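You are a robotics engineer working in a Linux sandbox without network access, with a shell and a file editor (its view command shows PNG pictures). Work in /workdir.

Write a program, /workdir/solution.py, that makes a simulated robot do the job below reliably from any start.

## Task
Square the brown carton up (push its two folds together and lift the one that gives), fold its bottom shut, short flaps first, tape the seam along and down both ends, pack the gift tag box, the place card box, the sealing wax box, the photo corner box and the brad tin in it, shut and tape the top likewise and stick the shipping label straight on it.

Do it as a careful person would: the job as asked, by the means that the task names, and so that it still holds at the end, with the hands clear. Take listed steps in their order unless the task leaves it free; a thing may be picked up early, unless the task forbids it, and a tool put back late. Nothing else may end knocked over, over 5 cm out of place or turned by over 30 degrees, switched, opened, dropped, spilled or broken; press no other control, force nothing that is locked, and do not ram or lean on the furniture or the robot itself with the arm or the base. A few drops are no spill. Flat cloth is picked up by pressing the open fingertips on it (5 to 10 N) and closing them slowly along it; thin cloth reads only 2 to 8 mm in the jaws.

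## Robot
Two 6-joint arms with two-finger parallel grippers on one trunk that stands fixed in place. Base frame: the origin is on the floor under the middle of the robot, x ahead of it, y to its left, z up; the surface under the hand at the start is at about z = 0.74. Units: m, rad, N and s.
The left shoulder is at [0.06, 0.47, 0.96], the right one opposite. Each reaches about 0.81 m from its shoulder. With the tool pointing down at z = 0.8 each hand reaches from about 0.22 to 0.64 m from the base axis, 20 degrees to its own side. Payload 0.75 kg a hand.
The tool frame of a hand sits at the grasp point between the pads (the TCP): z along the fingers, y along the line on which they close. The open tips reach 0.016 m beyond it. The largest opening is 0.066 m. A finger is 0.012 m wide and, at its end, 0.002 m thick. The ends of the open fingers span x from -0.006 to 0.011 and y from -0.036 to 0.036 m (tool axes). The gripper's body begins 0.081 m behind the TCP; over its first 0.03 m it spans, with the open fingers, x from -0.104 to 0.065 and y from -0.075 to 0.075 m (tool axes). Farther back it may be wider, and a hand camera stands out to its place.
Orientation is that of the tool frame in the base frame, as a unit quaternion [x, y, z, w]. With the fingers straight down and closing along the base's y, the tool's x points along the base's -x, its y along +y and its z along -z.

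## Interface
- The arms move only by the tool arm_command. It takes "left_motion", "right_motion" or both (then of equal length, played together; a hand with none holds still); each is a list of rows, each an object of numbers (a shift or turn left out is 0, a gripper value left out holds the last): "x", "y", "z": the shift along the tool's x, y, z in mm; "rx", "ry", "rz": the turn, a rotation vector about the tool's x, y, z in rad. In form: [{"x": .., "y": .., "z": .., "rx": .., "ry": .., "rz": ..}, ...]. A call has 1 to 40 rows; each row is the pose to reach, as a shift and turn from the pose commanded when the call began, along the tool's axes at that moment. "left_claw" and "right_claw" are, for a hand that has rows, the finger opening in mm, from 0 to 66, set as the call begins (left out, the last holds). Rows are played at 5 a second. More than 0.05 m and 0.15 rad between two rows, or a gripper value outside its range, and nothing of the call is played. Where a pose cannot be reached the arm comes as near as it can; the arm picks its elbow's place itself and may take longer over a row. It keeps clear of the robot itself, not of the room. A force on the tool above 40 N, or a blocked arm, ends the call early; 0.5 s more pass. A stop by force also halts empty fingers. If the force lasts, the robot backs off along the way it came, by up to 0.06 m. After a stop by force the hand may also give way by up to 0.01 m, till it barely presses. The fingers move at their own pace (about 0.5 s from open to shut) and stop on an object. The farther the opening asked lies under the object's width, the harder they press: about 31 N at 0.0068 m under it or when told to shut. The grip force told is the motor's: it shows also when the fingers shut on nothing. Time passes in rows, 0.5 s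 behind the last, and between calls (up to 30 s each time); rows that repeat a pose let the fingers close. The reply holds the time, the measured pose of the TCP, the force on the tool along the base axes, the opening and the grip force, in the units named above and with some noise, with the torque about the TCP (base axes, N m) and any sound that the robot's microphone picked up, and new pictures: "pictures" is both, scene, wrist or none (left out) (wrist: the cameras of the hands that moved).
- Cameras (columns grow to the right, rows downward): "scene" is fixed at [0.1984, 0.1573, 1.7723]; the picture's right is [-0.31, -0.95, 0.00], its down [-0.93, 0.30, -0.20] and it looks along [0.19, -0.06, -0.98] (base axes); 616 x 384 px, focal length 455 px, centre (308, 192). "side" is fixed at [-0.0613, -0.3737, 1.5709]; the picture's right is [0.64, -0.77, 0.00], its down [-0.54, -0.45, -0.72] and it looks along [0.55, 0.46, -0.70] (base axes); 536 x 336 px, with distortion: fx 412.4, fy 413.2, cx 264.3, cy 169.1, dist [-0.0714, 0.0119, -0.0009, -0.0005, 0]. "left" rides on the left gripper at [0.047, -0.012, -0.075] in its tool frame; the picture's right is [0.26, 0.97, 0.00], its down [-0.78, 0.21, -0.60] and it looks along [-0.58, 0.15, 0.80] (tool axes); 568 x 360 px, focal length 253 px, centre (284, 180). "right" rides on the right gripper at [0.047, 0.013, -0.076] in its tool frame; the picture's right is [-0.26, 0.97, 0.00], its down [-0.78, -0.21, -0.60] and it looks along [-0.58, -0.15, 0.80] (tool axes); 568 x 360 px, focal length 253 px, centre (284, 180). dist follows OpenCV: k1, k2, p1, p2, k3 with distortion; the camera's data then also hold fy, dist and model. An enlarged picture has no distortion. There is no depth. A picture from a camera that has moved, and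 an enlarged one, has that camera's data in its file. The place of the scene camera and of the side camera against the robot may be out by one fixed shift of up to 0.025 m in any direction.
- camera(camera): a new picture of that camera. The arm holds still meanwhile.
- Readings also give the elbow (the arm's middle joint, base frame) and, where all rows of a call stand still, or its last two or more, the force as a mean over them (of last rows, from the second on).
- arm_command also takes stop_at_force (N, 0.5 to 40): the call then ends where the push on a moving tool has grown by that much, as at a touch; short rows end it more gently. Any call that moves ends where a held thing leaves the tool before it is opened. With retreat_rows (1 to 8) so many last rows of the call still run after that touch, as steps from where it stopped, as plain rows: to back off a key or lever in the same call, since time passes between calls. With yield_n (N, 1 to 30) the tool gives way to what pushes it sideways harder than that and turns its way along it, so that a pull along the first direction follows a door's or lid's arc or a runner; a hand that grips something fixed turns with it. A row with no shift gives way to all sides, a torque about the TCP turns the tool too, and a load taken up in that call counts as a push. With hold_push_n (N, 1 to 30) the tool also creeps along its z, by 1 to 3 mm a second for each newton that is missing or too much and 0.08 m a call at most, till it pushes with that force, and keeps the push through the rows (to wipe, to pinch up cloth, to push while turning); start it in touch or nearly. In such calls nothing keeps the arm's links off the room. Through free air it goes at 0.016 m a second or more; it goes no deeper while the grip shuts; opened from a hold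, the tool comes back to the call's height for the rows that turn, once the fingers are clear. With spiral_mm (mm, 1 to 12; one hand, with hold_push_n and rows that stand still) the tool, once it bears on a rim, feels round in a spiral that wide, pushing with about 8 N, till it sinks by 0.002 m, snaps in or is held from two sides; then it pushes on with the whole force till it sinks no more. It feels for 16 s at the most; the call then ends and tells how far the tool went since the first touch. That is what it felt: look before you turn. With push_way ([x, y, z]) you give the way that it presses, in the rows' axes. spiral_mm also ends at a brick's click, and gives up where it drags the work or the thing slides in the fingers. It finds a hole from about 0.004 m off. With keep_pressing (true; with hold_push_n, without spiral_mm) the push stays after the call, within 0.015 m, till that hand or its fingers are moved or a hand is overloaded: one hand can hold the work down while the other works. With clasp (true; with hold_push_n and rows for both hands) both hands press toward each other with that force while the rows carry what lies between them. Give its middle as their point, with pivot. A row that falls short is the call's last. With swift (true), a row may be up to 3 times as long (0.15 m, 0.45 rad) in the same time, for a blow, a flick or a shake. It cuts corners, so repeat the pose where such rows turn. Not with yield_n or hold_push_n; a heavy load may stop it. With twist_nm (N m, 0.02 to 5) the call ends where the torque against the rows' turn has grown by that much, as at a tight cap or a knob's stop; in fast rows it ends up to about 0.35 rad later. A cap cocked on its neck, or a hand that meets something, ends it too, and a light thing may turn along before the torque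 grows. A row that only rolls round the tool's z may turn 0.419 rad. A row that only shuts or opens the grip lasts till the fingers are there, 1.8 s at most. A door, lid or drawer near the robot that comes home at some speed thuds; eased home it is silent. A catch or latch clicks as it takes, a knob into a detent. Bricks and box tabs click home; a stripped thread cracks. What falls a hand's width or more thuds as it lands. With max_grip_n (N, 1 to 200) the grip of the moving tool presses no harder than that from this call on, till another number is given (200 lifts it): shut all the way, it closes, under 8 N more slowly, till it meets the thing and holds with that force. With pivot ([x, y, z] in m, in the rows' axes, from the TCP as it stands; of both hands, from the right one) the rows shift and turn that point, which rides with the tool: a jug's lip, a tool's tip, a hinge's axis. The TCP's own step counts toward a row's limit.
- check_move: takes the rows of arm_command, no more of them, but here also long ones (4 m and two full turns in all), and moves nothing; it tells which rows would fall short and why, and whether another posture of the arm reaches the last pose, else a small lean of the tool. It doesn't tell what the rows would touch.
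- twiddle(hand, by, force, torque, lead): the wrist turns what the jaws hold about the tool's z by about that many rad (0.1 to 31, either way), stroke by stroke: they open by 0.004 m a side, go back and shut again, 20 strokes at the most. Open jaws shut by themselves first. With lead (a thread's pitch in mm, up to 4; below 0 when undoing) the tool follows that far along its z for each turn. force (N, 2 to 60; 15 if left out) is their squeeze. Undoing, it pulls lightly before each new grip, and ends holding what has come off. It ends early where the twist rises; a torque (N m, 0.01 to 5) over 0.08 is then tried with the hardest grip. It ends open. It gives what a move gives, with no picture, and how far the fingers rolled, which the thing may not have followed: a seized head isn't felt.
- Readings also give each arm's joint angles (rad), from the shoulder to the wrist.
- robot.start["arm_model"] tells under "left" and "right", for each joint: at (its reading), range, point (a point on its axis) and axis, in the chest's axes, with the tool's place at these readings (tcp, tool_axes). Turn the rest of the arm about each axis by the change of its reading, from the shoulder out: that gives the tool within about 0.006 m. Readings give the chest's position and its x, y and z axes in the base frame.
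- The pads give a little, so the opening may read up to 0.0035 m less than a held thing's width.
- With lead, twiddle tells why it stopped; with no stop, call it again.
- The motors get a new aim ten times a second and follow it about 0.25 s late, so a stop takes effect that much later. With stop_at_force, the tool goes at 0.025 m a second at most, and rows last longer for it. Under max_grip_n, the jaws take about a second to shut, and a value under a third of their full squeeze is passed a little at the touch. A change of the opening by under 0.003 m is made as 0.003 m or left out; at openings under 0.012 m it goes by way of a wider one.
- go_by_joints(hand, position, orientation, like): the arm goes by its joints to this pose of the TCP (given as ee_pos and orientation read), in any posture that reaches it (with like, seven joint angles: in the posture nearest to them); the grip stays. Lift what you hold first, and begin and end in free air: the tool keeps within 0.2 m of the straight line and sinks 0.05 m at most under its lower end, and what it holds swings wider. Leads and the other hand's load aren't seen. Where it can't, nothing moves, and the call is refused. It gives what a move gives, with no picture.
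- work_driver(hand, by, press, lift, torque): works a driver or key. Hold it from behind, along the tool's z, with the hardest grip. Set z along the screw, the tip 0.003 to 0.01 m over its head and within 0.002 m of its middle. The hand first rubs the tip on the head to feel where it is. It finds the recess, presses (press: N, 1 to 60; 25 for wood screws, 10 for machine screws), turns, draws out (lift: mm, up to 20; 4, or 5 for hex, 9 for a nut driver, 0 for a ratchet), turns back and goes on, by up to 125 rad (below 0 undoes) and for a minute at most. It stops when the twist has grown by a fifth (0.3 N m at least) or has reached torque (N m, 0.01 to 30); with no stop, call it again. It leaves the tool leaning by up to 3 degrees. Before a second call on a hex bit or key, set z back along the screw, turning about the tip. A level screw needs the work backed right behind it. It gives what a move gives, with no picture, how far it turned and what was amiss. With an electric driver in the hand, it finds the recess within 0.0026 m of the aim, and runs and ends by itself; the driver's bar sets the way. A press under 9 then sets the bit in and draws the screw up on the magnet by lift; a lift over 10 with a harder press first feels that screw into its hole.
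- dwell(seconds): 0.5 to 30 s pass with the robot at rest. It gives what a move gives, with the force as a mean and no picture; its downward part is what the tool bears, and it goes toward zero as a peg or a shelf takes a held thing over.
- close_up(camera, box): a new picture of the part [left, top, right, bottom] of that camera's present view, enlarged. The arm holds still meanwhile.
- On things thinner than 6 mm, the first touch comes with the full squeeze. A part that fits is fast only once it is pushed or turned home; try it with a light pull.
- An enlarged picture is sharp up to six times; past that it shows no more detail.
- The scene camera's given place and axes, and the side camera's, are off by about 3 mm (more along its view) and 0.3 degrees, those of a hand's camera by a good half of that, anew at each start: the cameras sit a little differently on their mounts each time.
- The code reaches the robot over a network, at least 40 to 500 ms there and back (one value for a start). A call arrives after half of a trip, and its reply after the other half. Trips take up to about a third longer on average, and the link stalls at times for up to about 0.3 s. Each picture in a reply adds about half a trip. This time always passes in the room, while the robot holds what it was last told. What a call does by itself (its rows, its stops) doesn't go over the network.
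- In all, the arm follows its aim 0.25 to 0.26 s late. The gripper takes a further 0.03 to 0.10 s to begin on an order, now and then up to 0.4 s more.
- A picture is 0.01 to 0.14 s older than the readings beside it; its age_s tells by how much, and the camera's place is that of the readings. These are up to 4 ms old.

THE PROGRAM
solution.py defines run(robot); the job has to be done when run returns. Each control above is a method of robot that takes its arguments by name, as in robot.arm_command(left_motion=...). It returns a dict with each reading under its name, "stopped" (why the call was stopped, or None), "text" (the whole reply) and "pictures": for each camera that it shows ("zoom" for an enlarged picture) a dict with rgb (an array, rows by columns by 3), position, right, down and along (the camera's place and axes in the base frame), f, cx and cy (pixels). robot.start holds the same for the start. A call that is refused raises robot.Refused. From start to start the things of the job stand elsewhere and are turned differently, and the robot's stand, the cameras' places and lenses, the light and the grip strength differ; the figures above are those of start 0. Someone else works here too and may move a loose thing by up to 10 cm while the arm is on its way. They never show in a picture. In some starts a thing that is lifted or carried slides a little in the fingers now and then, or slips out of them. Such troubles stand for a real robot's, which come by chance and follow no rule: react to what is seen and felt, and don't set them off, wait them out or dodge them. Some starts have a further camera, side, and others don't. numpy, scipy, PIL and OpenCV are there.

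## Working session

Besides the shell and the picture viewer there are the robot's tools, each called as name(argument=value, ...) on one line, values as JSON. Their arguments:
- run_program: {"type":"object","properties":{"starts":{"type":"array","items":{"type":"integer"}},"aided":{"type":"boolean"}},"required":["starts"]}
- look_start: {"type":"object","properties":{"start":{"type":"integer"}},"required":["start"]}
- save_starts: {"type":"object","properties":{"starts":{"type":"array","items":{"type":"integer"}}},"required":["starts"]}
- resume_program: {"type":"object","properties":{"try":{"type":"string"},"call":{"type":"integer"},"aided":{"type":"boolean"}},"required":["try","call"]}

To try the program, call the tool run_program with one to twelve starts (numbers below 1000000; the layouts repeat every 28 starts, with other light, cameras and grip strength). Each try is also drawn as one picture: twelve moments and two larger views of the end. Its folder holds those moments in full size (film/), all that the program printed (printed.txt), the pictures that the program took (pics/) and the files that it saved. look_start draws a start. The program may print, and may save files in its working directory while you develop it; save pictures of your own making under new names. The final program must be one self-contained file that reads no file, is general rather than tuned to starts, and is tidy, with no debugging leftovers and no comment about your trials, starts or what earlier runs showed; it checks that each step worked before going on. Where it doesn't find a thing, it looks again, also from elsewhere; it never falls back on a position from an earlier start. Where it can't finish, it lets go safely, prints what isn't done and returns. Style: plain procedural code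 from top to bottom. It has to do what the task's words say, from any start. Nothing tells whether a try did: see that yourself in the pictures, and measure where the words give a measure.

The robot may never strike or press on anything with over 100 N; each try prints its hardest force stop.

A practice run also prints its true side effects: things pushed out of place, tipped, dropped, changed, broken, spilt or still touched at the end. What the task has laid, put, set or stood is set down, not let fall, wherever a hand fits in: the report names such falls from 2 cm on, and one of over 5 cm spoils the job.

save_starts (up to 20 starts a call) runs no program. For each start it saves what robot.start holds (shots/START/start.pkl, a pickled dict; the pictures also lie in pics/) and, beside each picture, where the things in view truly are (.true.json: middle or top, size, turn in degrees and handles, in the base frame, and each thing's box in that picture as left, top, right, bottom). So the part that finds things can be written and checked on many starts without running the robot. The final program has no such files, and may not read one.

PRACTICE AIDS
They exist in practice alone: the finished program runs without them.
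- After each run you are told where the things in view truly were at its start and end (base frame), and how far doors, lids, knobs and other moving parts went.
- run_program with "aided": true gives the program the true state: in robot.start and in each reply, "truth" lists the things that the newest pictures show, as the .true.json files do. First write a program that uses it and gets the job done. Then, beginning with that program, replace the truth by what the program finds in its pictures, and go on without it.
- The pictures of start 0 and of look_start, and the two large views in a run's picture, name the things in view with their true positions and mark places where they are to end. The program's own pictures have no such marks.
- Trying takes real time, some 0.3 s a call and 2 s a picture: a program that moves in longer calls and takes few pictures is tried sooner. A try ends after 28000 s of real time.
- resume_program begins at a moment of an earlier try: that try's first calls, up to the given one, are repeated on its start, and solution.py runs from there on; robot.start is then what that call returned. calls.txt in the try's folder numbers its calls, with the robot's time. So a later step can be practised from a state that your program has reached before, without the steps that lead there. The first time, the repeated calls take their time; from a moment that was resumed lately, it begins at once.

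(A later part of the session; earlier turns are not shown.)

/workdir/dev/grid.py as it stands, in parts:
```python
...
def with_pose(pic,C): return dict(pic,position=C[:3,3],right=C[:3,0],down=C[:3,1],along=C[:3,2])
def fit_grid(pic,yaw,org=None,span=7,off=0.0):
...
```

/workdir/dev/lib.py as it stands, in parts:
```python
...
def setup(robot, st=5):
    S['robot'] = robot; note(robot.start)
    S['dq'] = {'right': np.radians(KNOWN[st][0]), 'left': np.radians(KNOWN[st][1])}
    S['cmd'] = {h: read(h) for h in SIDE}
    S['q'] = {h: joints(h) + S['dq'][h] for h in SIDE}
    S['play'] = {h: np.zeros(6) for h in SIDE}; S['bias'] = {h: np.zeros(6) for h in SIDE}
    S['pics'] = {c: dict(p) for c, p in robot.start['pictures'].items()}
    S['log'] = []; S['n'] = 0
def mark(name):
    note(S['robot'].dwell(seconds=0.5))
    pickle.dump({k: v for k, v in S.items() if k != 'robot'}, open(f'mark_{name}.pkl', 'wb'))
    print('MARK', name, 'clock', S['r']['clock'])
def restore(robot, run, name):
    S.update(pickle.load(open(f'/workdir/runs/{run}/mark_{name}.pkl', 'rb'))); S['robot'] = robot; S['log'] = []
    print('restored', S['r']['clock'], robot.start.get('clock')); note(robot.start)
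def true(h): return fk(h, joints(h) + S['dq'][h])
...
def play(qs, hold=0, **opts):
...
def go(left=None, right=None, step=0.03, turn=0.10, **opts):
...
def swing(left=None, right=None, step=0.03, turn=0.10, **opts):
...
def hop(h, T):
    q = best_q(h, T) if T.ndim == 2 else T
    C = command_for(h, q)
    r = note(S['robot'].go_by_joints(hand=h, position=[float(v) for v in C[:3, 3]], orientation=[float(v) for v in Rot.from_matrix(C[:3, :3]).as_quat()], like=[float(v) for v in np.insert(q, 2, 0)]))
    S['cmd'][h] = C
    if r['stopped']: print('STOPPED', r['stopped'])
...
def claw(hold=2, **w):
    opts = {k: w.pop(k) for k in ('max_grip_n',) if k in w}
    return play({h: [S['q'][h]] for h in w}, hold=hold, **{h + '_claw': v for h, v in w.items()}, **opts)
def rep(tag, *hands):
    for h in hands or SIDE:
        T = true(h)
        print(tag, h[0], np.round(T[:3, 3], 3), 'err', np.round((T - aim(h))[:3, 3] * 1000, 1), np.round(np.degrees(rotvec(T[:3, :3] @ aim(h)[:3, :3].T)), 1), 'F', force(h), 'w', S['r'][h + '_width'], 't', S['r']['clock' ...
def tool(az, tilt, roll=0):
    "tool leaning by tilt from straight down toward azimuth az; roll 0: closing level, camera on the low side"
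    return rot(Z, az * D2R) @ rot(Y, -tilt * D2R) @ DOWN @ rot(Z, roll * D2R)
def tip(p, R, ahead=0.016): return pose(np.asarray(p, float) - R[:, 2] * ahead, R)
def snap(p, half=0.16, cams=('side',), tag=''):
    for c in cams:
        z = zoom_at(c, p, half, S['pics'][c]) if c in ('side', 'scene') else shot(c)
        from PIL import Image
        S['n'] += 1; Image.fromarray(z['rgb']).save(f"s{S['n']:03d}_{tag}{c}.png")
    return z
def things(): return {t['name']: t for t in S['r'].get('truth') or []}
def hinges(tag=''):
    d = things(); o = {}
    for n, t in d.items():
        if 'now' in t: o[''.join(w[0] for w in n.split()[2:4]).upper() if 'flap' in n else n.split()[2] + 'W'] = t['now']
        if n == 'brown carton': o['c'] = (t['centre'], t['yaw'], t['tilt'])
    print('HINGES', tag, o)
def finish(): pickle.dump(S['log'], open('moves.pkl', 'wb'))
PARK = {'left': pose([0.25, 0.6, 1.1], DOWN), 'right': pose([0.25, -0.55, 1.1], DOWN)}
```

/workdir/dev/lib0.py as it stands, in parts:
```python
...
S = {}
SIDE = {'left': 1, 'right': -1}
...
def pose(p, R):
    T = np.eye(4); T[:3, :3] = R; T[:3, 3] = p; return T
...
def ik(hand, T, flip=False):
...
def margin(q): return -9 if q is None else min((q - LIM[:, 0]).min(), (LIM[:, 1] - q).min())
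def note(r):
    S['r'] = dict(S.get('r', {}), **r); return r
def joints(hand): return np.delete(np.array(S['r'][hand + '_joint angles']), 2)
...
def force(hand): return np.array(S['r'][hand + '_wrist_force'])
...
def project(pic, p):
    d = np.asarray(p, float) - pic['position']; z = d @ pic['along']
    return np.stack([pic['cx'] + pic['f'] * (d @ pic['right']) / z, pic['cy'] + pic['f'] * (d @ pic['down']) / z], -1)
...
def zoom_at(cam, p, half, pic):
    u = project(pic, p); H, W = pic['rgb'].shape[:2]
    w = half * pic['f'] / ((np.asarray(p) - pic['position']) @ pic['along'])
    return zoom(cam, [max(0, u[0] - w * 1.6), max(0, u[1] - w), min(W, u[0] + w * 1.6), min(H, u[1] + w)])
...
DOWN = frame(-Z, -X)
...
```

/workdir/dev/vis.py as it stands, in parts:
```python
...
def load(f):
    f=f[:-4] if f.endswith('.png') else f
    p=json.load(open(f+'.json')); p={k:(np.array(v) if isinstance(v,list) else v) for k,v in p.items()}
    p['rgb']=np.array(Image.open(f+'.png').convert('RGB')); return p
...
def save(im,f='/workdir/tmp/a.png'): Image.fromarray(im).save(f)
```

View /workdir/tmp/a.png

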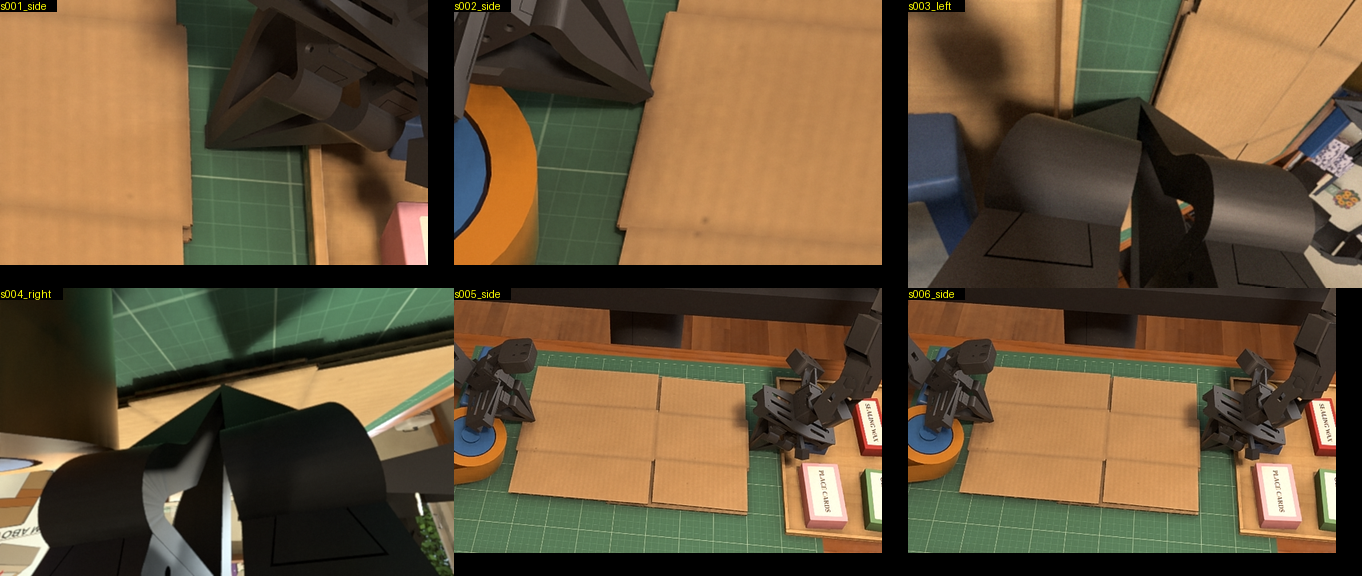

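```bash
cd /workdir; cat > solution.py <<'E'
import sys; sys.path.insert(0, '/workdir/dev')
from lib import *
def run(robot):
    setup(robot)
    hop('left', PARK['left']); hop('right', PARK['right'])
    c = np.array([0.39, -0.02, 0.98])
    log = [snap(c - [0, 0.05, 0], 0.16, ('scene',))]
    for w in (0, 66):
        for az, tilt, rolls in ((70, 100, range(-165, 166, 22)), (60, 50, (-135, -45, 45, 135))):
            for roll in rolls:
                T = pose(c + [0,0.04,0], tool(az, tilt, roll))
                hop('right', T)
                if S.get('w') != w: claw(right=w); S['w'] = w
                note(robot.dwell(seconds=0.5))
                log.append((w, true('right'), zoom_at('scene', c - [0, 0.05, 0], 0.16, S['pics']['scene'])))
    pickle.dump(log, open('log.pkl', 'wb'))
E
```

```text
(no output)
```

run_program(starts=[5], aided=true)

```text
start 5: the program crashed; ended at 5 s after 4 calls; force stops 0; side effects: none; picture: runs/008_start5/film.png
truly, at the start (base frame, m): brown carton middle [0.43, 0.09, 0.742], turned -90.0 degrees; gift tag box middle [0.52, 0.39, 0.759], turned -93.0 degrees; brown carton inside top [0.388, 0.09, 0.818], turned -90.0 degrees; place card box middle [0.52, 0.3, 0.76], turned -87.0 degrees; sealing wax box middle [0.385, 0.39, 0.757], turned -87.0 degrees; photo corner box middle [0.41, 0.3, 0.758], turned -93.0 degrees; brad tin middle [0.33, 0.3, 0.756], turned -90.0 degrees; shipping label middle [0.414, -0.425, 0.815], turned -90.0 degrees; brown carton back bottom flap middle [0.344, -0.06, 0.751], turned to 0.0 degrees (shut 90.0, open 0.0); brown carton back wall middle [0.43, -0.06, 0.751], turned to 178.0 degrees (shut 90.0, open 0.0); order tray middle [0.435, 0.345, 0.745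], turned -90.0 degrees; brown carton front bottom flap middle [0.344, 0.09, 0.742], turned to 0.0 degrees (shut 90.0, open 0.0); brown carton back top flap middle [0.517, -0.06, 0.751], turned to 0.0 degrees (shut 90.0, open 0.0); brown carton left bottom flap middle [0.348, 0.125, 0.748], turned to 0.0 degrees (shut 90.0, open 0.0); brown carton left wall middle [0.43, 0.125, 0.748], turned to 2.0 degrees (shut 90.0, open 0.0); blue tape gun middle [0.446, -0.265, 0.769], turned 0.0 degrees
truly, at the end (base frame, m): brown carton middle [0.43, 0.09, 0.742], turned -90.0 degrees; gift tag box middle [0.52, 0.39, 0.759], turned -93.0 degrees; brown carton inside top [0.388, 0.09, 0.818], turned -90.0 degrees; place card box middle [0.52, 0.3, 0.76], turned -87.0 degrees; sealing wax box middle [0.385, 0.39, 0.757], turned -87.0 degrees; photo corner box middle [0.41, 0.3, 0.758], turned -93.0 degrees; brad tin middle [0.33, 0.3, 0.756], turned -90.0 degrees; shipping label middle [0.414, -0.425, 0.815], turned -90.0 degrees; label feeder middle [0.44, -0.425, 0.777], turned -90.0 degrees
truly, parts that move: brown carton back bottom flap turns from 90 (shut) to 0 (open) degrees: 0 at the start, 0 to 0 on the way, 0 at the end; brown carton back wall turns from 90 (shut) to 0 (open) degrees: 178 at the start, 178 to 178 on the way, 178 at the end; brown carton front bottom flap turns from 90 (shut) to 0 (open) degrees: 0 at the start, 0 to 0 on the way, 0 at the end; brown carton back top flap turns from 90 (shut) to 0 (open) degrees: 0 at the start, 0 to 0 on the way, 0 at the end; brown carton left bottom flap turns from 90 (shut) to 0 (open) degrees: 0 at the start, 0 to 0 on the way, 0 at the end; brown carton left wall turns from 90 (shut) to 0 (open) degrees: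 2 at the start, 2 to 2 on the way, 2 at the end; brown carton front top flap turns from 90 (shut) to 0 (open) degrees: 0 at the start, 0 to 0 on the way, 0 at the end
Traceback (most recent call last):
  File "solution.py", line 12, in run
    hop('right', T)
    ~~~^^^^^^^^^^^^
  File "/workdir/dev/lib.py", line 89, in hop
    r = note(S['robot'].go_by_joints(hand=h, position=[float(v) for v in C[:3, 3]], orientation=[float(v) for v in Rot.from_matrix(C[:3, :3]).as_quat()], like=[float(v) for v in np.insert(q, 2, 0)]))
             ~~~~~~~~~~~~~~~~~~~~~~~^^^^^^^^^^^^^^^^^^^^^^^^^^^^^^^^^^^^^^^^^^^^^^^^^^^^^^^^^^^^^^^^^^^^^^^^^^^^^^^^^^^^^^^^^^^^^^^^^^^^^^^^^^^^^^^^^^^^^^^^^^^^^^^^^^^^^^^^^^^^^^^^^^^^^^^^^^^^^^^^^^
Refused: it found no way there; nothing moved
```

```bash
cd /workdir; cat > tmp/t3.py <<'E'
import sys; sys.path.insert(0,'/workdir/dev')
from grid import *
log=pickle.load(open('runs/008_start5/log.pkl','rb'))
bg=log[0]; C,x,inl,n,sd=fit_grid(bg,0,org=np.array([0.0423,0.0378]),span=0.5); print(x,inl,n,sd)
ax=np.arange(-0.12,0.1,0.002),np.arange(-0.1,0.1,0.002),np.arange(-0.24,0.026,0.002)
V=np.stack(np.meshgrid(*ax,indexing='ij'),-1).reshape(-1,3).astype(np.float32)
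out={}
for w in (0,66):
    cnt=np.zeros(len(V),int)
    for ww,T,p in log[1:]:
        if ww!=w: continue
        c=cv2.GaussianBlur(p['rgb'].astype(np.float32),(0,0),0.7); mx=c.max(2); mn=c.min(2)
        m=((mx-mn)<0.30*mx+4)&(mx<135)
        m=ndi.binary_closing(m,iterations=1,border_value=1)
        u=np.round(project(with_pose(p,C),V@T[:3,:3].T+T[:3,3])).astype(int)
        ins=(u[:,0]>=3)&(u[:,0]<613)&(u[:,1]>=3)&(u[:,1]<381)
        cnt[ins]+=~m[u[ins,1],u[ins,0]]
    out[w]=(cnt<=1).reshape([len(a) for a in ax])
pickle.dump((ax,out),open('tmp/hull.pkl','wb'))
for w in out:
    print('w',w)
    for k in range(len(ax[2])-1,0,-5):
        s=out[w][:,:,k]
        if s.any(): i,j=np.nonzero(s); print(f' z{ax[2][k]*1000:.0f} x[{ax[0][i].min()*1000:.0f},{ax[0][i].max()*1000:.0f}] y[{ax[1][j].min()*1000:.0f},{ax[1][j].max()*1000:.0f}]',end=';')
    print()
rows=[]
for w in out:
    o=out[w]; a=[o.sum(1).T*4,o.sum(0).T*4]+[np.pad(o[:,:,k]*200,((0,23),(0,0))) for k in (110,100,90,80,70,55)]
    rows.append(np.hstack([np.pad(np.clip(i+(i>0)*50,0,255),((0,0),(1,1)),constant_values=100) for i in a]))
im=cv2.resize(np.vstack(rows).astype(np.uint8),None,fx=1.7,fy=1.7,interpolation=cv2.INTER_NEAREST)
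im=np.dstack([im]*3); pics=np.hstack([log[i][2]['rgb'][:,130:130+im.shape[1]//4] for i in (8,12,28,32)])
save(np.vstack([im[:,:pics.shape[1]],pics]))
E
python3 tmp/t3.py
```

```text
Traceback (most recent call last):
  File "/workdir/tmp/t3.py", line 3, in <module>
    log=pickle.load(open('runs/008_start5/log.pkl','rb'))
                    ~~~~^^^^^^^^^^^^^^^^^^^^^^^^^^^^^^^^
FileNotFoundError: [Errno 2] No such file or directory: 'runs/008_start5/log.pkl'
```

View /workdir/tmp/a.png

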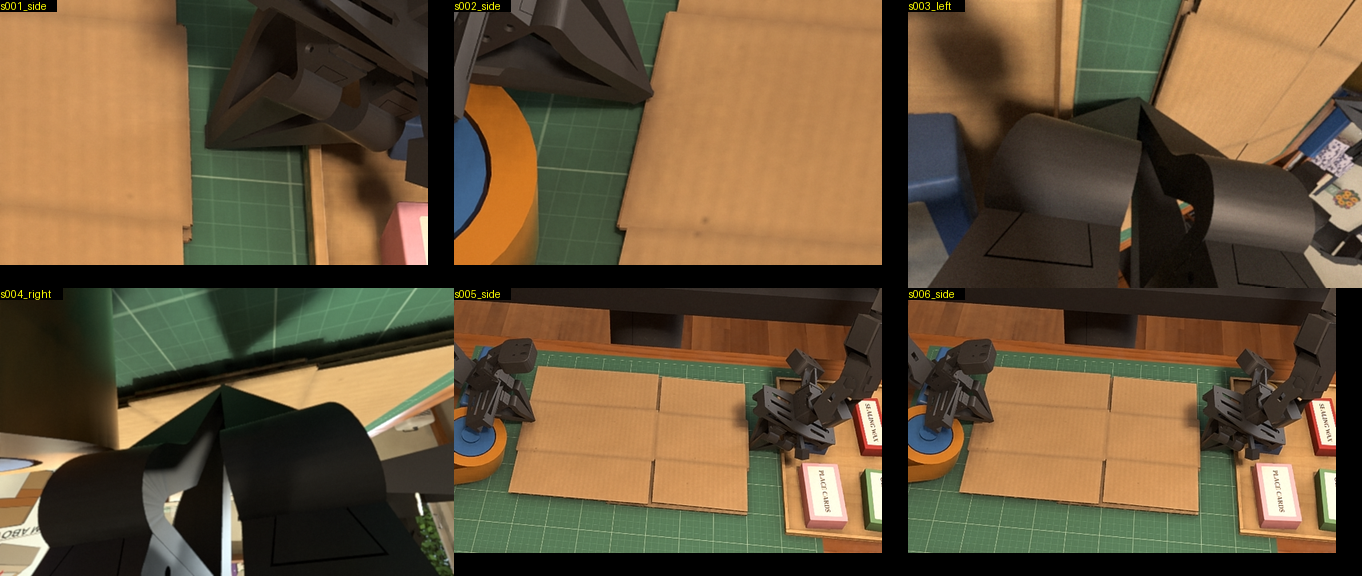

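```bash
cd /workdir; sed -i "s/                hop('right', T)/                swing(right=T, step=0.04, turn=0.13); rep('p', 'right') if roll in (-165, 165) else 0/" solution.py; sed -i 's/008_start5/009_start5/' tmp/t3.py
```

```text
(no output)
```

run_program(starts=[5], aided=true)

```text
start 5: the program ran to its end; ended at 189 s after 128 calls; force stops 0; side effects: none; picture: runs/009_start5/film.png
truly, at the start (base frame, m): brown carton middle [0.43, 0.09, 0.742], turned -90.0 degrees; gift tag box middle [0.52, 0.39, 0.759], turned -93.0 degrees; brown carton inside top [0.388, 0.09, 0.818], turned -90.0 degrees; place card box middle [0.52, 0.3, 0.76], turned -87.0 degrees; sealing wax box middle [0.385, 0.39, 0.757], turned -87.0 degrees; photo corner box middle [0.41, 0.3, 0.758], turned -93.0 degrees; brad tin middle [0.33, 0.3, 0.756], turned -90.0 degrees; shipping label middle [0.414, -0.425, 0.815], turned -90.0 degrees; brown carton back bottom flap middle [0.344, -0.06, 0.751], turned to 0.0 degrees (shut 90.0, open 0.0); brown carton back wall middle [0.43, -0.06, 0.751], turned to 178.0 degrees (shut 90.0, open 0.0); order tray middle [0.435, 0.345, 0.745], turned -90.0 degrees; brown carton front bottom flap middle [0.344, 0.09, 0.742], turned to 0.0 degrees (shut 90.0, open 0.0); brown carton back top flap middle [0.517, -0.06, 0.751], turned to 0.0 degrees (shut 90.0, open 0.0); brown carton left bottom flap middle [0.348, 0.125, 0.748], turned to 0.0 degrees (shut 90.0, open 0.0); brown carton left wall middle [0.43, 0.125, 0.748], turned to 2.0 degrees (shut 90.0, open 0.0); blue tape gun middle [0.446, -0.265, 0.769], turned 0.0 degrees
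truly, at the end (base frame, m): brown carton middle [0.43, 0.09, 0.742], turned -90.0 degrees; gift tag box middle [0.52, 0.39, 0.759], turned -93.0 degrees; brown carton inside top [0.388, 0.09, 0.818], turned -90.0 degrees; place card box middle [0.52, 0.3, 0.76], turned -87.0 degrees; sealing wax box middle [0.385, 0.39, 0.757], turned -87.0 degrees; photo corner box middle [0.41, 0.3, 0.758], turned -93.0 degrees; brad tin middle [0.33, 0.3, 0.756], turned -90.0 degrees; shipping label middle [0.414, -0.425, 0.815], turned -90.0 degrees; brown carton back wall middle [0.43, -0.06, 0.751], turned to 178.0 degrees (shut 90.0, open 0.0); brown carton back bottom flap middle [0.344, -0.06, 0.751], turned to 0.0 degrees (shut 90.0, open 0.0); brown carton front bottom flap middle [0.344, 0.09, 0.742], turned to 0.0 degrees (shut 90.0, open 0.0); brown carton left wall middle [0.43, 0.125, 0.748], turned to 2.0 degrees (shut 90.0, open 0.0); brown carton left bottom flap middle [0.348, 0.125, 0.748], turned to 0.0 degrees (shut 90.0, open 0.0); brown carton back top flap middle [0.517, -0.06, 0.751], turned to 0.0 degrees (shut 90.0, open 0.0); brown carton front top flap middle [0.517, 0.09, 0.742], turned to 0.0 degrees (shut 90.0, open 0.0); brown carton left top flap middle [0.513, 0.125, 0.748], turned to 0.0 degrees (shut 90.0, open 0.0)
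truly, parts that move: brown carton back bottom flap turns from 90 (shut) to 0 (open) degrees: 0 at the start, 0 to 0 on the way, 0 at the end; brown carton back wall turns from 90 (shut) to 0 (open) degrees: 178 at the start, 178 to 178 on the way, 178 at the end; brown carton front bottom flap turns from 90 (shut) to 0 (open) degrees: 0 at the start, 0 to 0 on the way, 0 at the end; brown carton back top flap turns from 90 (shut) to 0 (open) degrees: 0 at the start, 0 to 0 on the way, 0 at the end; brown carton left bottom flap turns from 90 (shut) to 0 (open) degrees: 0 at the start, 0 to 0 on the way, 0 at the end; brown carton left wall turns from 90 (shut) to 0 (open) degrees: 2 at the start, 2 to 2 on the way, 2 at the end; brown carton front top flap turns from 90 (shut) to 0 (open) degrees: 0 at the start, 0 to 0 on the way, 0 at the end; brown carton left top flap turns from 90 (shut) to 0 (open) degrees: 0 at the start, 0 to 0 on the way, 0 at the end
p r [0.388 0.022 0.983] err [-1.9  1.6  2.6] [-0.  -0.6  0.2] F [-3.6 -3.9  5.6] w 0.0659 t 12.4
p r [0.39  0.022 0.976] err [-0.1  1.8 -4.3] [-0.4  0.2  0.3] F [2.3 3.1 0.1] w 0.0 t 66.6
p r [0.389 0.019 0.978] err [-1.  -0.8 -2. ] [-0.6  0.1 -0.1] F [0.2 3.  5. ] w 0.0 t 105.5
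p r [0.389 0.018 0.968] err [ -0.6  -2.4 -11.9] [-1.3  0.8  0. ] F [-2.7 -3.7  2.5] w 0.0659 t 159.6
```

```bash
cd /workdir; python3 tmp/t3.py
```

```text
[-0.0017  0.0039  0.0017  0.0027  0.0075  0.0048] 0.31157711874922445 2511 [0.0015 0.0017 0.0006 0.0022 0.0024 0.0011]
w 0
 z14 x[0,6] y[0,0]; z4 x[-4,10] y[-6,4]; z-6 x[-10,12] y[-10,10]; z-16 x[-14,14] y[-14,14]; z-26 x[-18,18] y[-18,18]; z-36 x[-22,22] y[-22,22]; z-46 x[-26,28] y[-24,24]; z-56 x[-24,22] y[-26,26]; z-66 x[-22,20] y[-26,28]; z-76 x[-24,56] y[-74,74]; z-86 x[-36,56] y[-74,74]; z-96 x[-38,24] y[-72,72]; z-106 x[-120,16] y[-38,24]; z-116 x[-120,10] y[-46,94]; z-126 x[-96,12] y[-26,22]; z-136 x[-12,12] y[-16,14]; z-146 x[-24,24] y[-24,24]; z-156 x[-26,26] y[-28,26]; z-166 x[-14,12] y[-26,12]; z-176 x[-28,28] y[-30,28]; z-186 x[-42,42] y[-42,40]; z-196 x[-40,40] y[-40,40]; z-206 x[-38,38] y[-38,38]; z-216 x[-32,32] y[-32,36]; z-226 x[-38,36] y[-36,42]; z-236 x[-38,36] y[-36,38];
w 66
 z14 x[0,0] y[34,34]; z4 x[-4,8] y[-38,40]; z-6 x[-10,10] y[-44,44]; z-16 x[-12,14] y[-48,48]; z-26 x[-18,16] y[-52,52]; z-36 x[-20,18] y[-54,58]; z-46 x[-26,26] y[-58,58]; z-56 x[-22,22] y[-58,60]; z-66 x[-20,20] y[-60,60]; z-76 x[-22,56] y[-74,74]; z-86 x[-36,56] y[-74,74]; z-96 x[-38,24] y[-72,74]; z-106 x[-116,14] y[-22,24]; z-116 x[-120,10] y[-32,94]; z-126 x[-98,10] y[-26,22]; z-136 x[-118,14] y[-14,98]; z-146 x[-110,26] y[-26,96]; z-156 x[-98,26] y[-28,90]; z-166 x[-26,26] y[-30,28]; z-176 x[-34,34] y[-36,36]; z-186 x[-40,40] y[-42,42]; z-196 x[-40,40] y[-40,40]; z-206 x[-36,36] y[-34,38]; z-216 x[-34,34] y[-34,36]; z-226 x[-40,42] y[-42,44]; z-236 x[-32,32] y[-32,40];
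```

View /workdir/tmp/a.png

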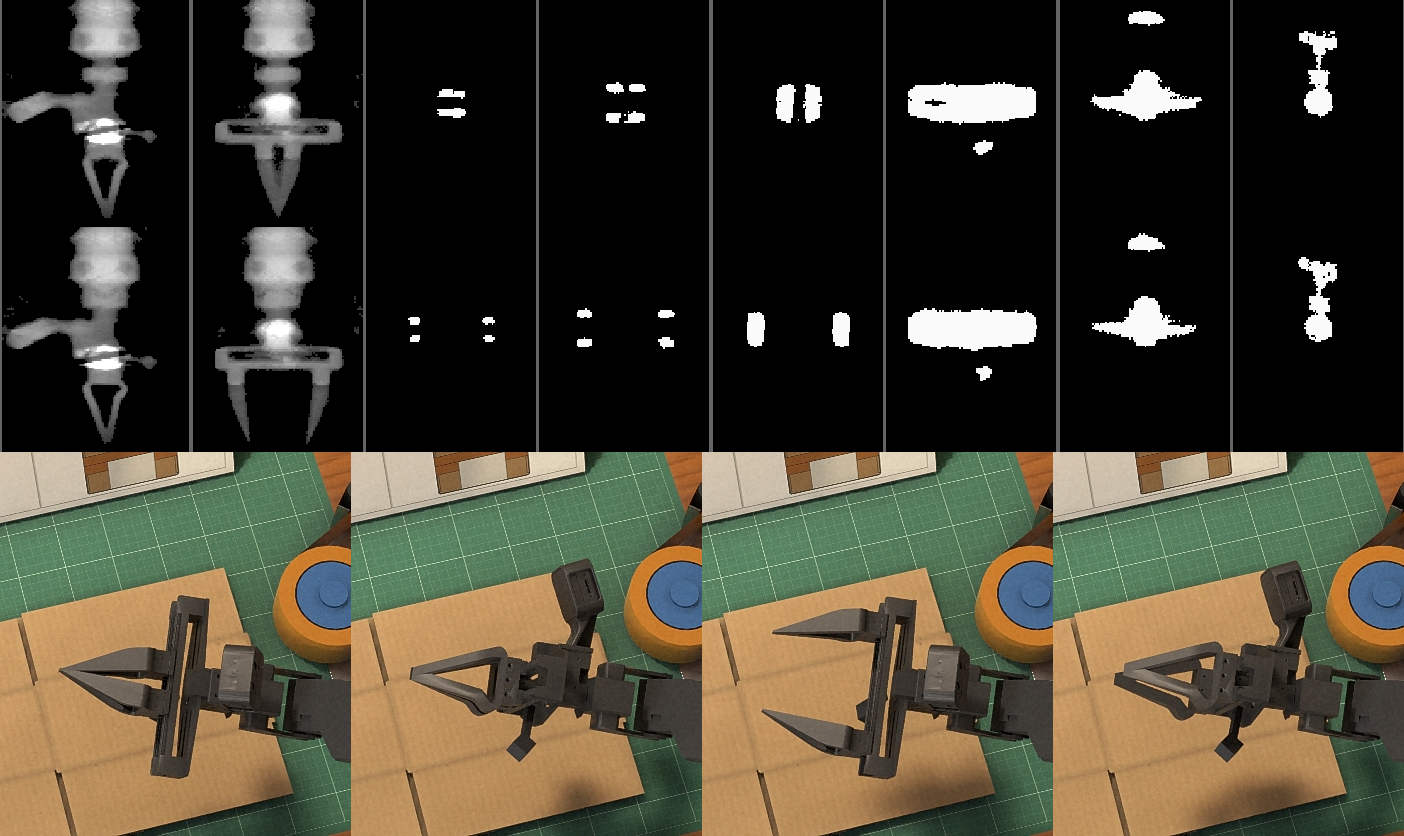

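```bash
cd /workdir
cat > solution.py <<'E'
import sys; sys.path.insert(0, '/workdir/dev')
from lib import *
def run(robot):
    setup(robot)
    c = [0.43, 0.05, 0.82]
    RL = tool(-90, 30, 90); RR = tool(90, 19, 0)
    swing(left=tip([0.40, 0.21, 0.85], RL), right=tip([0.395, -0.182, 0.87], RR), left_claw=0, right_claw=0)
    go(left=tip([0.40, 0.206, 0.76], RL), right=tip([0.395, -0.182, 0.76], RR)); rep('d')
    go(left=tip([0.40, 0.206, 0.740], RL), right=tip([0.395, -0.182, 0.742], RR), step=0.007); rep('z')
    mark('down')
    for d in (0.0, 0.006, 0.012, 0.018, 0.024):
        r = go(left=tip([0.40, 0.2 - d, 0.738], RL), right=tip([0.395, -0.176 + d, 0.742], RR), step=0.005, hold=3); rep(f'p {d}')
        snap(c, 0.2); hinges()
        if things()['brown carton left wall']['now'] > 4 or r['stopped']: break
    snap([0.40,0.2,0.75], 0.04); snap([0.40,-0.17,0.75], 0.04, ('side','left','right'))
    finish()
E
```

```text
(no output)
```

run_program(starts=[5], aided=true)

```text
start 5: the program ran to its end; ended at 27 s after 18 calls; force stops 0; side effects: order carton back is still touched; order carton left is still touched; picture: runs/010_start5/film.png
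truly, at the start (base frame, m): brown carton middle [0.43, 0.09, 0.742], turned -90.0 degrees; gift tag box middle [0.52, 0.39, 0.759], turned -93.0 degrees; brown carton inside top [0.388, 0.09, 0.818], turned -90.0 degrees; place card box middle [0.52, 0.3, 0.76], turned -87.0 degrees; sealing wax box middle [0.385, 0.39, 0.757], turned -87.0 degrees; photo corner box middle [0.41, 0.3, 0.758], turned -93.0 degrees; brad tin middle [0.33, 0.3, 0.756], turned -90.0 degrees; shipping label middle [0.414, -0.425, 0.815], turned -90.0 degrees; brown carton back bottom flap middle [0.344, -0.06, 0.751], turned to 0.0 degrees (shut 90.0, open 0.0); brown carton back wall middle [0.43, -0.06, 0.751], turned to 178.0 degrees (shut 90.0, open 0.0); order tray middle [0.435, 0.345, 0.745], turned -90.0 degrees; brown carton front bottom flap middle [0.344, 0.09, 0.742], turned to 0.0 degrees (shut 90.0, open 0.0); brown carton back top flap middle [0.517, -0.06, 0.751], turned to 0.0 degrees (shut 90.0, open 0.0); brown carton left bottom flap middle [0.348, 0.125, 0.748], turned to 0.0 degrees (shut 90.0, open 0.0); brown carton left wall middle [0.43, 0.125, 0.748], turned to 2.0 degrees (shut 90.0, open 0.0); blue tape gun middle [0.446, -0.265, 0.769], turned 0.0 degrees
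truly, at the end (base frame, m): brown carton middle [0.432, 0.106, 0.742], turned -90.0 degrees; gift tag box middle [0.52, 0.39, 0.759], turned -93.0 degrees; brown carton inside top [0.39, 0.106, 0.819], turned -90.0 degrees; place card box middle [0.52, 0.3, 0.76], turned -87.0 degrees; sealing wax box middle [0.385, 0.39, 0.757], turned -87.0 degrees; photo corner box middle [0.41, 0.3, 0.758], turned -93.0 degrees; brad tin middle [0.33, 0.3, 0.756], turned -90.0 degrees; shipping label middle [0.414, -0.425, 0.815], turned -90.0 degrees; brown carton left wall middle [0.432, 0.141, 0.748], turned to 2.0 degrees (shut 90.0, open 0.0); brown carton left bottom flap middle [0.35, 0.142, 0.748], turned to 0.0 degrees (shut 90.0, open 0.0); brown carton right wall middle [0.432, -0.079, 0.744], turned to 2.0 degrees (shut 90.0, open 0.0); brown carton right bottom flap middle [0.349, -0.079, 0.744], turned to -0.0 degrees (shut 90.0, open 0.0); brown carton left top flap middle [0.515, 0.141, 0.748], turned to 0.0 degrees (shut 90.0, open 0.0); brown carton front bottom flap middle [0.346, 0.106, 0.742], turned to 0.1 degrees (shut 90.0, open 0.0); brown carton back wall middle [0.432, -0.044, 0.751], turned to 178.0 degrees (shut 90.0, open 0.0); blue tape gun middle [0.446, -0.265, 0.769], turned 0.0 degrees
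truly, parts that move: brown carton back bottom flap turns from 90 (shut) to 0 (open) degrees: 0 at the start, 0 to 0 on the way, 0 at the end; brown carton back wall turns from 90 (shut) to 0 (open) degrees: 178 at the start, 178 to 178 on the way, 178 at the end; brown carton front bottom flap turns from 90 (shut) to 0 (open) degrees: 0 at the start, 0 to 0.1 on the way, 0.1 at the end; brown carton back top flap turns from 90 (shut) to 0 (open) degrees: 0 at the start, 0 to 0 on the way, 0 at the end; brown carton left bottom flap turns from 90 (shut) to 0 (open) degrees: 0 at the start, 0 to 0 on the way, 0 at the end; brown carton left wall turns from 90 (shut) to 0 (open) degrees: 2 at the start, 2 to 2 on the way, 2 at the end; brown carton left top flap turns from 90 (shut) to 0 (open) degrees: 0 at the start, 0 to 0 on the way, 0 at the end; brown carton front top flap turns from 90 (shut) to 0 (open) degrees: 0 at the start, 0 to 0 on the way, 0 at the end
d l [0.404 0.212 0.781] err [ 3.6 -1.9  6.7] [ 0.  -1.2 -0.1] F [-3.1  2.7  3.5] w 0.0 t 10.3
d r [ 0.397 -0.184  0.786] err [ 2.3  2.8 10.5] [ 1.4 -0.8 -0.1] F [2.3 2.2 4.1] w 0.0 t 10.3
z l [0.406 0.209 0.762] err [ 5.9 -4.5  7.8] [-0.5 -1.3 -0.3] F [-8.   3.8  5.6] w 0.0 t 11.6
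z r [ 0.397 -0.185  0.766] err [1.6 2.1 9.1] [ 1.2 -0.4 -0.2] F [-3.3 -2.7  5.3] w 0.0 t 11.6
MARK down clock 12.9
p 0.0 l [0.409 0.205 0.761] err [ 8.9 -2.7  8.8] [-0.5 -1.4  0.3] F [-7.4  5.2  5.2] w 0.0 t 14.7
p 0.0 r [ 0.401 -0.175  0.769] err [ 5.6  6.  11.5] [ 1.1 -1.4  0.1] F [-8.8 -7.7  5.7] w 0.0 t 14.7
HINGES  {'c': ([0.431, 0.09, 0.742], -90.0, 0), 'leftW': 2.0, 'LB': 0.0, 'backW': 178.0, 'LT': 0.0, 'BB': 0.0, 'FB': 0.0}
p 0.006 l [0.408 0.2   0.761] err [ 8.1 -2.4  9.1] [-0.4 -1.8  0.1] F [-5.9  5.7  4.5] w 0.0 t 17.0
p 0.006 r [ 0.401 -0.171  0.77 ] err [ 6.5  4.2 12.6] [ 1.2 -1.3 -0.1] F [-8.7 -8.   5.2] w 0.0 t 17.0
HINGES  {'c': ([0.431, 0.092, 0.742], -90.0, 0), 'leftW': 2.0, 'LB': 0.0, 'backW': 178.0, 'LT': 0.0, 'BB': 0.0, 'FB': 0.0}
p 0.012 l [0.41  0.194 0.761] err [10.  -2.1  9.5] [-0.3 -1.9  0.2] F [-7.4  6.4  5.4] w 0.0 t 19.3
p 0.012 r [ 0.401 -0.166  0.77 ] err [ 6.2  3.2 12.5] [ 1.2 -1.2  0.1] F [-8.4 -8.8  6.2] w 0.0 t 19.3
HINGES  {'c': ([0.432, 0.096, 0.742], -90.0, 0), 'leftW': 2.0, 'LB': 0.0, 'backW': 178.0, 'LT': 0.0, 'FB': 0.1, 'BB': 0.0, 'FT': 0.0}
p 0.018 l [0.41  0.189 0.762] err [ 9.8 -1.1 10.1] [-0.2 -1.9 -0.1] F [-7.8  5.6  5.9] w 0.0 t 21.7
p 0.018 r [ 0.401 -0.16   0.77 ] err [ 6.4  3.5 12.8] [ 1.1 -1.3  0.1] F [-8.2 -9.2  5.9] w 0.0 t 21.7
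HINGES  {'c': ([0.432, 0.101, 0.742], -90.0, 0), 'leftW': 2.0, 'LB': 0.0, 'LT': 0.0, 'backW': 178.0, 'FB': 0.1, 'BB': 0.0, 'FT': 0.0}
p 0.024 l [0.409 0.182 0.762] err [ 9.  -2.2 10.4] [-0.3 -1.8 -0.2] F [-8.   6.4  5.7] w 0.0 t 24.0
p 0.024 r [ 0.402 -0.156  0.77 ] err [ 7.   1.3 12.6] [ 1.  -1.2 -0.1] F [ -8.6 -11.3   6.4] w 0.0 t 24.0
HINGES  {'c': ([0.432, 0.105, 0.742], -90.0, 0), 'leftW': 2.0, 'LB': 0.0, 'LT': 0.0, 'FB': 0.1, 'backW': 178.0, 'BB': 0.0, 'FT': 0.0}
```

```bash
cd /workdir; cat > solution.py <<'E'
import sys; sys.path.insert(0, '/workdir/dev')
import lib
from lib import *
def run(robot):
    setup(robot); lib.SAG *= 0; lib.FRIC *= 0
    for h in SIDE: S['dq'][h] *= 0
    rng = np.random.default_rng(2); out = []
    for h in SIDE: hop(h, pose([0.3, 0.3 * SIDE[h], 1.05], DOWN))
    for k in range(14):
        Ts = {}
        for h in SIDE:
            while True:
                p = np.array([rng.uniform(0.28, 0.52), SIDE[h] * rng.uniform(0.12, 0.45), rng.uniform(0.93, 1.1)])
                d = p - [0.06, 0.47 * SIDE[h], 0.96]; az = np.degrees(np.arctan2(d[1], d[0])) + rng.uniform(-30, 30)
                T = pose(p, tool(az, rng.uniform(0, 70), rng.uniform(-100, 100)))
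                q = ik(h, T)
                if margin(q) > 0.3 and abs(q[3]) < 1.3 and q[4] > 0.3: break
            Ts[h] = T
        swing(**Ts, step=0.04, turn=0.13)
        for j in range(7):
            q0 = {h: S['q'][h].copy() for h in SIDE}; r0 = {h: joints(h) for h in SIDE}
            size = [0.06, 0.06, 0.06, 0.02, 0.02, 0.01, 0][j]
            qs = {h: q0[h] + size * rng.choice([-1, 1], 6) * rng.uniform(0.7, 1, 6) for h in SIDE}
            n = rng.choice([2, 6])
            r = play({h: [q0[h] + (qs[h] - q0[h]) * (i + 1) / n for i in range(n)] for h in SIDE})
            for h in SIDE: out.append((h, n, q0[h], qs[h], r0[h], joints(h), force(h), j))
    pickle.dump(out, open('log.pkl', 'wb'))
E
```

```text
(no output)
```

run_program(starts=[5,13], aided=true)

```text
start 5: the program ran to its end; ended at 224 s after 114 calls; force stops 0; side effects: none; picture: runs/011_start5/film.png
truly, at the start (base frame, m): brown carton middle [0.43, 0.09, 0.742], turned -90.0 degrees; gift tag box middle [0.52, 0.39, 0.759], turned -93.0 degrees; brown carton inside top [0.388, 0.09, 0.818], turned -90.0 degrees; place card box middle [0.52, 0.3, 0.76], turned -87.0 degrees; sealing wax box middle [0.385, 0.39, 0.757], turned -87.0 degrees; photo corner box middle [0.41, 0.3, 0.758], turned -93.0 degrees; brad tin middle [0.33, 0.3, 0.756], turned -90.0 degrees; shipping label middle [0.414, -0.425, 0.815], turned -90.0 degrees; brown carton back bottom flap middle [0.344, -0.06, 0.751], turned to 0.0 degrees (shut 90.0, open 0.0); brown carton back wall middle [0.43, -0.06, 0.751], turned to 178.0 degrees (shut 90.0, open 0.0); order tray middle [0.435, 0.345, 0.745], turned -90.0 degrees; brown carton front bottom flap middle [0.344, 0.09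, 0.742], turned to 0.0 degrees (shut 90.0, open 0.0); brown carton back top flap middle [0.517, -0.06, 0.751], turned to 0.0 degrees (shut 90.0, open 0.0); brown carton left bottom flap middle [0.348, 0.125, 0.748], turned to 0.0 degrees (shut 90.0, open 0.0); brown carton left wall middle [0.43, 0.125, 0.748], turned to 2.0 degrees (shut 90.0, open 0.0); blue tape gun middle [0.446, -0.265, 0.769], turned 0.0 degrees
truly, at the end (base frame, m): brown carton middle [0.43, 0.09, 0.742], turned -90.0 degrees; gift tag box middle [0.52, 0.39, 0.759], turned -93.0 degrees; brown carton inside top [0.388, 0.09, 0.818], turned -90.0 degrees; place card box middle [0.52, 0.3, 0.76], turned -87.0 degrees; sealing wax box middle [0.385, 0.39, 0.757], turned -87.0 degrees; photo corner box middle [0.41, 0.3, 0.758], turned -93.0 degrees; brad tin middle [0.33, 0.3, 0.756], turned -90.0 degrees; shipping label middle [0.414, -0.425, 0.815], turned -90.0 degrees; label feeder middle [0.44, -0.425, 0.777], turned -90.0 degrees; brown carton left bottom flap middle [0.348, 0.125, 0.748], turned to 0.0 degrees (shut 90.0, open 0.0); brown carton left wall middle [0.43, 0.125, 0.748], turned to 2.0 degrees (shut 90.0, open 0.0); order tray middle [0.435, 0.345, 0.745], turned -90.0 degrees; blue tape gun middle [0.446, -0.265, 0.769], turned 0.0 degrees; brown carton front bottom flap middle [0.344, 0.09, 0.742], turned to 0.0 degrees (shut 90.0, open 0.0); brown carton left top flap middle [0.513, 0.125, 0.748], turned to 0.0 degrees (shut 90.0, open 0.0); brown carton front top flap middle [0.517, 0.09, 0.742], turned to 0.0 degrees (shut 90.0, open 0.0)
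truly, parts that move: brown carton back bottom flap turns from 90 (shut) to 0 (open) degrees: 0 at the start, 0 to 0 on the way, 0 at the end; brown carton back wall turns from 90 (shut) to 0 (open) degrees: 178 at the start, 178 to 178 on the way, 178 at the end; brown carton front bottom flap turns from 90 (shut) to 0 (open) degrees: 0 at the start, 0 to 0 on the way, 0 at the end; brown carton back top flap turns from 90 (shut) to 0 (open) degrees: 0 at the start, 0 to 0 on the way, 0 at the end; brown carton left bottom flap turns from 90 (shut) to 0 (open) degrees: 0 at the start, 0 to 0 on the way, 0 at the end; brown carton left wall turns from 90 (shut) to 0 (open) degrees: 2 at the start, 2 to 2 on the way, 2 at the end; brown carton left top flap turns from 90 (shut) to 0 (open) degrees: 0 at the start, 0 to 0 on the way, 0 at the end; brown carton front top flap turns from 90 (shut) to 0 (open) degrees: 0 at the start, 0 to 0 on the way, 0 at the end

start 13: the program ran to its end; ended at 196 s after 114 calls; force stops 0; side effects: none; picture: runs/011_start13/film.png
truly, at the start (base frame, m): brown carton middle [0.48, 0.09, 0.742], turned -90.0 degrees; gift tag box middle [0.57, 0.39, 0.759], turned -93.0 degrees; brown carton inside top [0.438, 0.09, 0.818], turned -90.0 degrees; place card box middle [0.57, 0.3, 0.76], turned -87.0 degrees; sealing wax box middle [0.435, 0.39, 0.757], turned -87.0 degrees; photo corner box middle [0.46, 0.3, 0.758], turned -93.0 degrees; brad tin middle [0.38, 0.3, 0.756], turned -90.0 degrees; shipping label middle [0.464, -0.425, 0.815], turned -90.0 degrees; order tray middle [0.485, 0.345, 0.745], turned -90.0 degrees; brown carton back bottom flap middle [0.394, -0.06, 0.751], turned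 to 0.0 degrees (shut 90.0, open 0.0); brown carton front bottom flap middle [0.394, 0.09, 0.742], turned to 0.0 degrees (shut 90.0, open 0.0); brown carton left bottom flap middle [0.398, 0.125, 0.748], turned to 0.0 degrees (shut 90.0, open 0.0); brown carton back wall middle [0.481, -0.06, 0.751], turned to 178.0 degrees (shut 90.0, open 0.0); brown carton left wall middle [0.48, 0.125, 0.748], turned to 2.0 degrees (shut 90.0, open 0.0); brown carton right wall middle [0.481, -0.095, 0.744], turned to 2.0 degrees (shut 90.0, open 0.0); brown carton left top flap middle [0.563, 0.125, 0.748], turned to 0.0 degrees (shut 90.0, open 0.0)
truly, at the end (base frame, m): brown carton middle [0.48, 0.09, 0.742], turned -90.0 degrees; gift tag box middle [0.57, 0.39, 0.759], turned -93.0 degrees; brown carton inside top [0.438, 0.09, 0.818], turned -90.0 degrees; place card box middle [0.57, 0.3, 0.76], turned -87.0 degrees; sealing wax box middle [0.435, 0.39, 0.757], turned -87.0 degrees; photo corner box middle [0.46, 0.3, 0.758], turned -93.0 degrees; brad tin middle [0.38, 0.3, 0.756], turned -90.0 degrees; shipping label middle [0.464, -0.425, 0.815], turned -90.0 degrees; label feeder middle [0.49, -0.425, 0.777], turned -90.0 degrees; brown carton left bottom flap middle [0.398, 0.125, 0.748], turned to 0.0 degrees (shut 90.0, open 0.0); brown carton left wall middle [0.48, 0.125, 0.748], turned to 2.0 degrees (shut 90.0, open 0.0); brown carton front bottom flap middle [0.394, 0.09, 0.742], turned to 0.0 degrees (shut 90.0, open 0.0); order tray middle [0.485, 0.345, 0.745], turned -90.0 degrees; blue tape gun middle [0.496, -0.264, 0.769], turned 0.0 degrees; brown carton left top flap middle [0.563, 0.125, 0.748], turned to 0.0 degrees (shut 90.0, open 0.0); brown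 carton front top flap middle [0.567, 0.09, 0.742], turned to 0.0 degrees (shut 90.0, open 0.0)
truly, parts that move: brown carton back bottom flap turns from 90 (shut) to 0 (open) degrees: 0 at the start, 0 to 0 on the way, 0 at the end; brown carton front bottom flap turns from 90 (shut) to 0 (open) degrees: 0 at the start, 0 to 0 on the way, 0 at the end; brown carton left bottom flap turns from 90 (shut) to 0 (open) degrees: 0 at the start, 0 to 0 on the way, 0 at the end; brown carton back wall turns from 90 (shut) to 0 (open) degrees: 178 at the start, 178 to 178 on the way, 178 at the end; brown carton left wall turns from 90 (shut) to 0 (open) degrees: 2 at the start, 2 to 2 on the way, 2 at the end; brown carton right wall turns from 90 (shut) to 0 (open) degrees: 2 at the start, 2 to 2 on the way, 2 at the end; brown carton left top flap turns from 90 (shut) to 0 (open) degrees: 0 at the start, 0 to 0 on the way, 0 at the end; brown carton back top flap turns from 90 (shut) to 0 (open) degrees: 0 at the start, 0 to 0 on the way, 0 at the end
```

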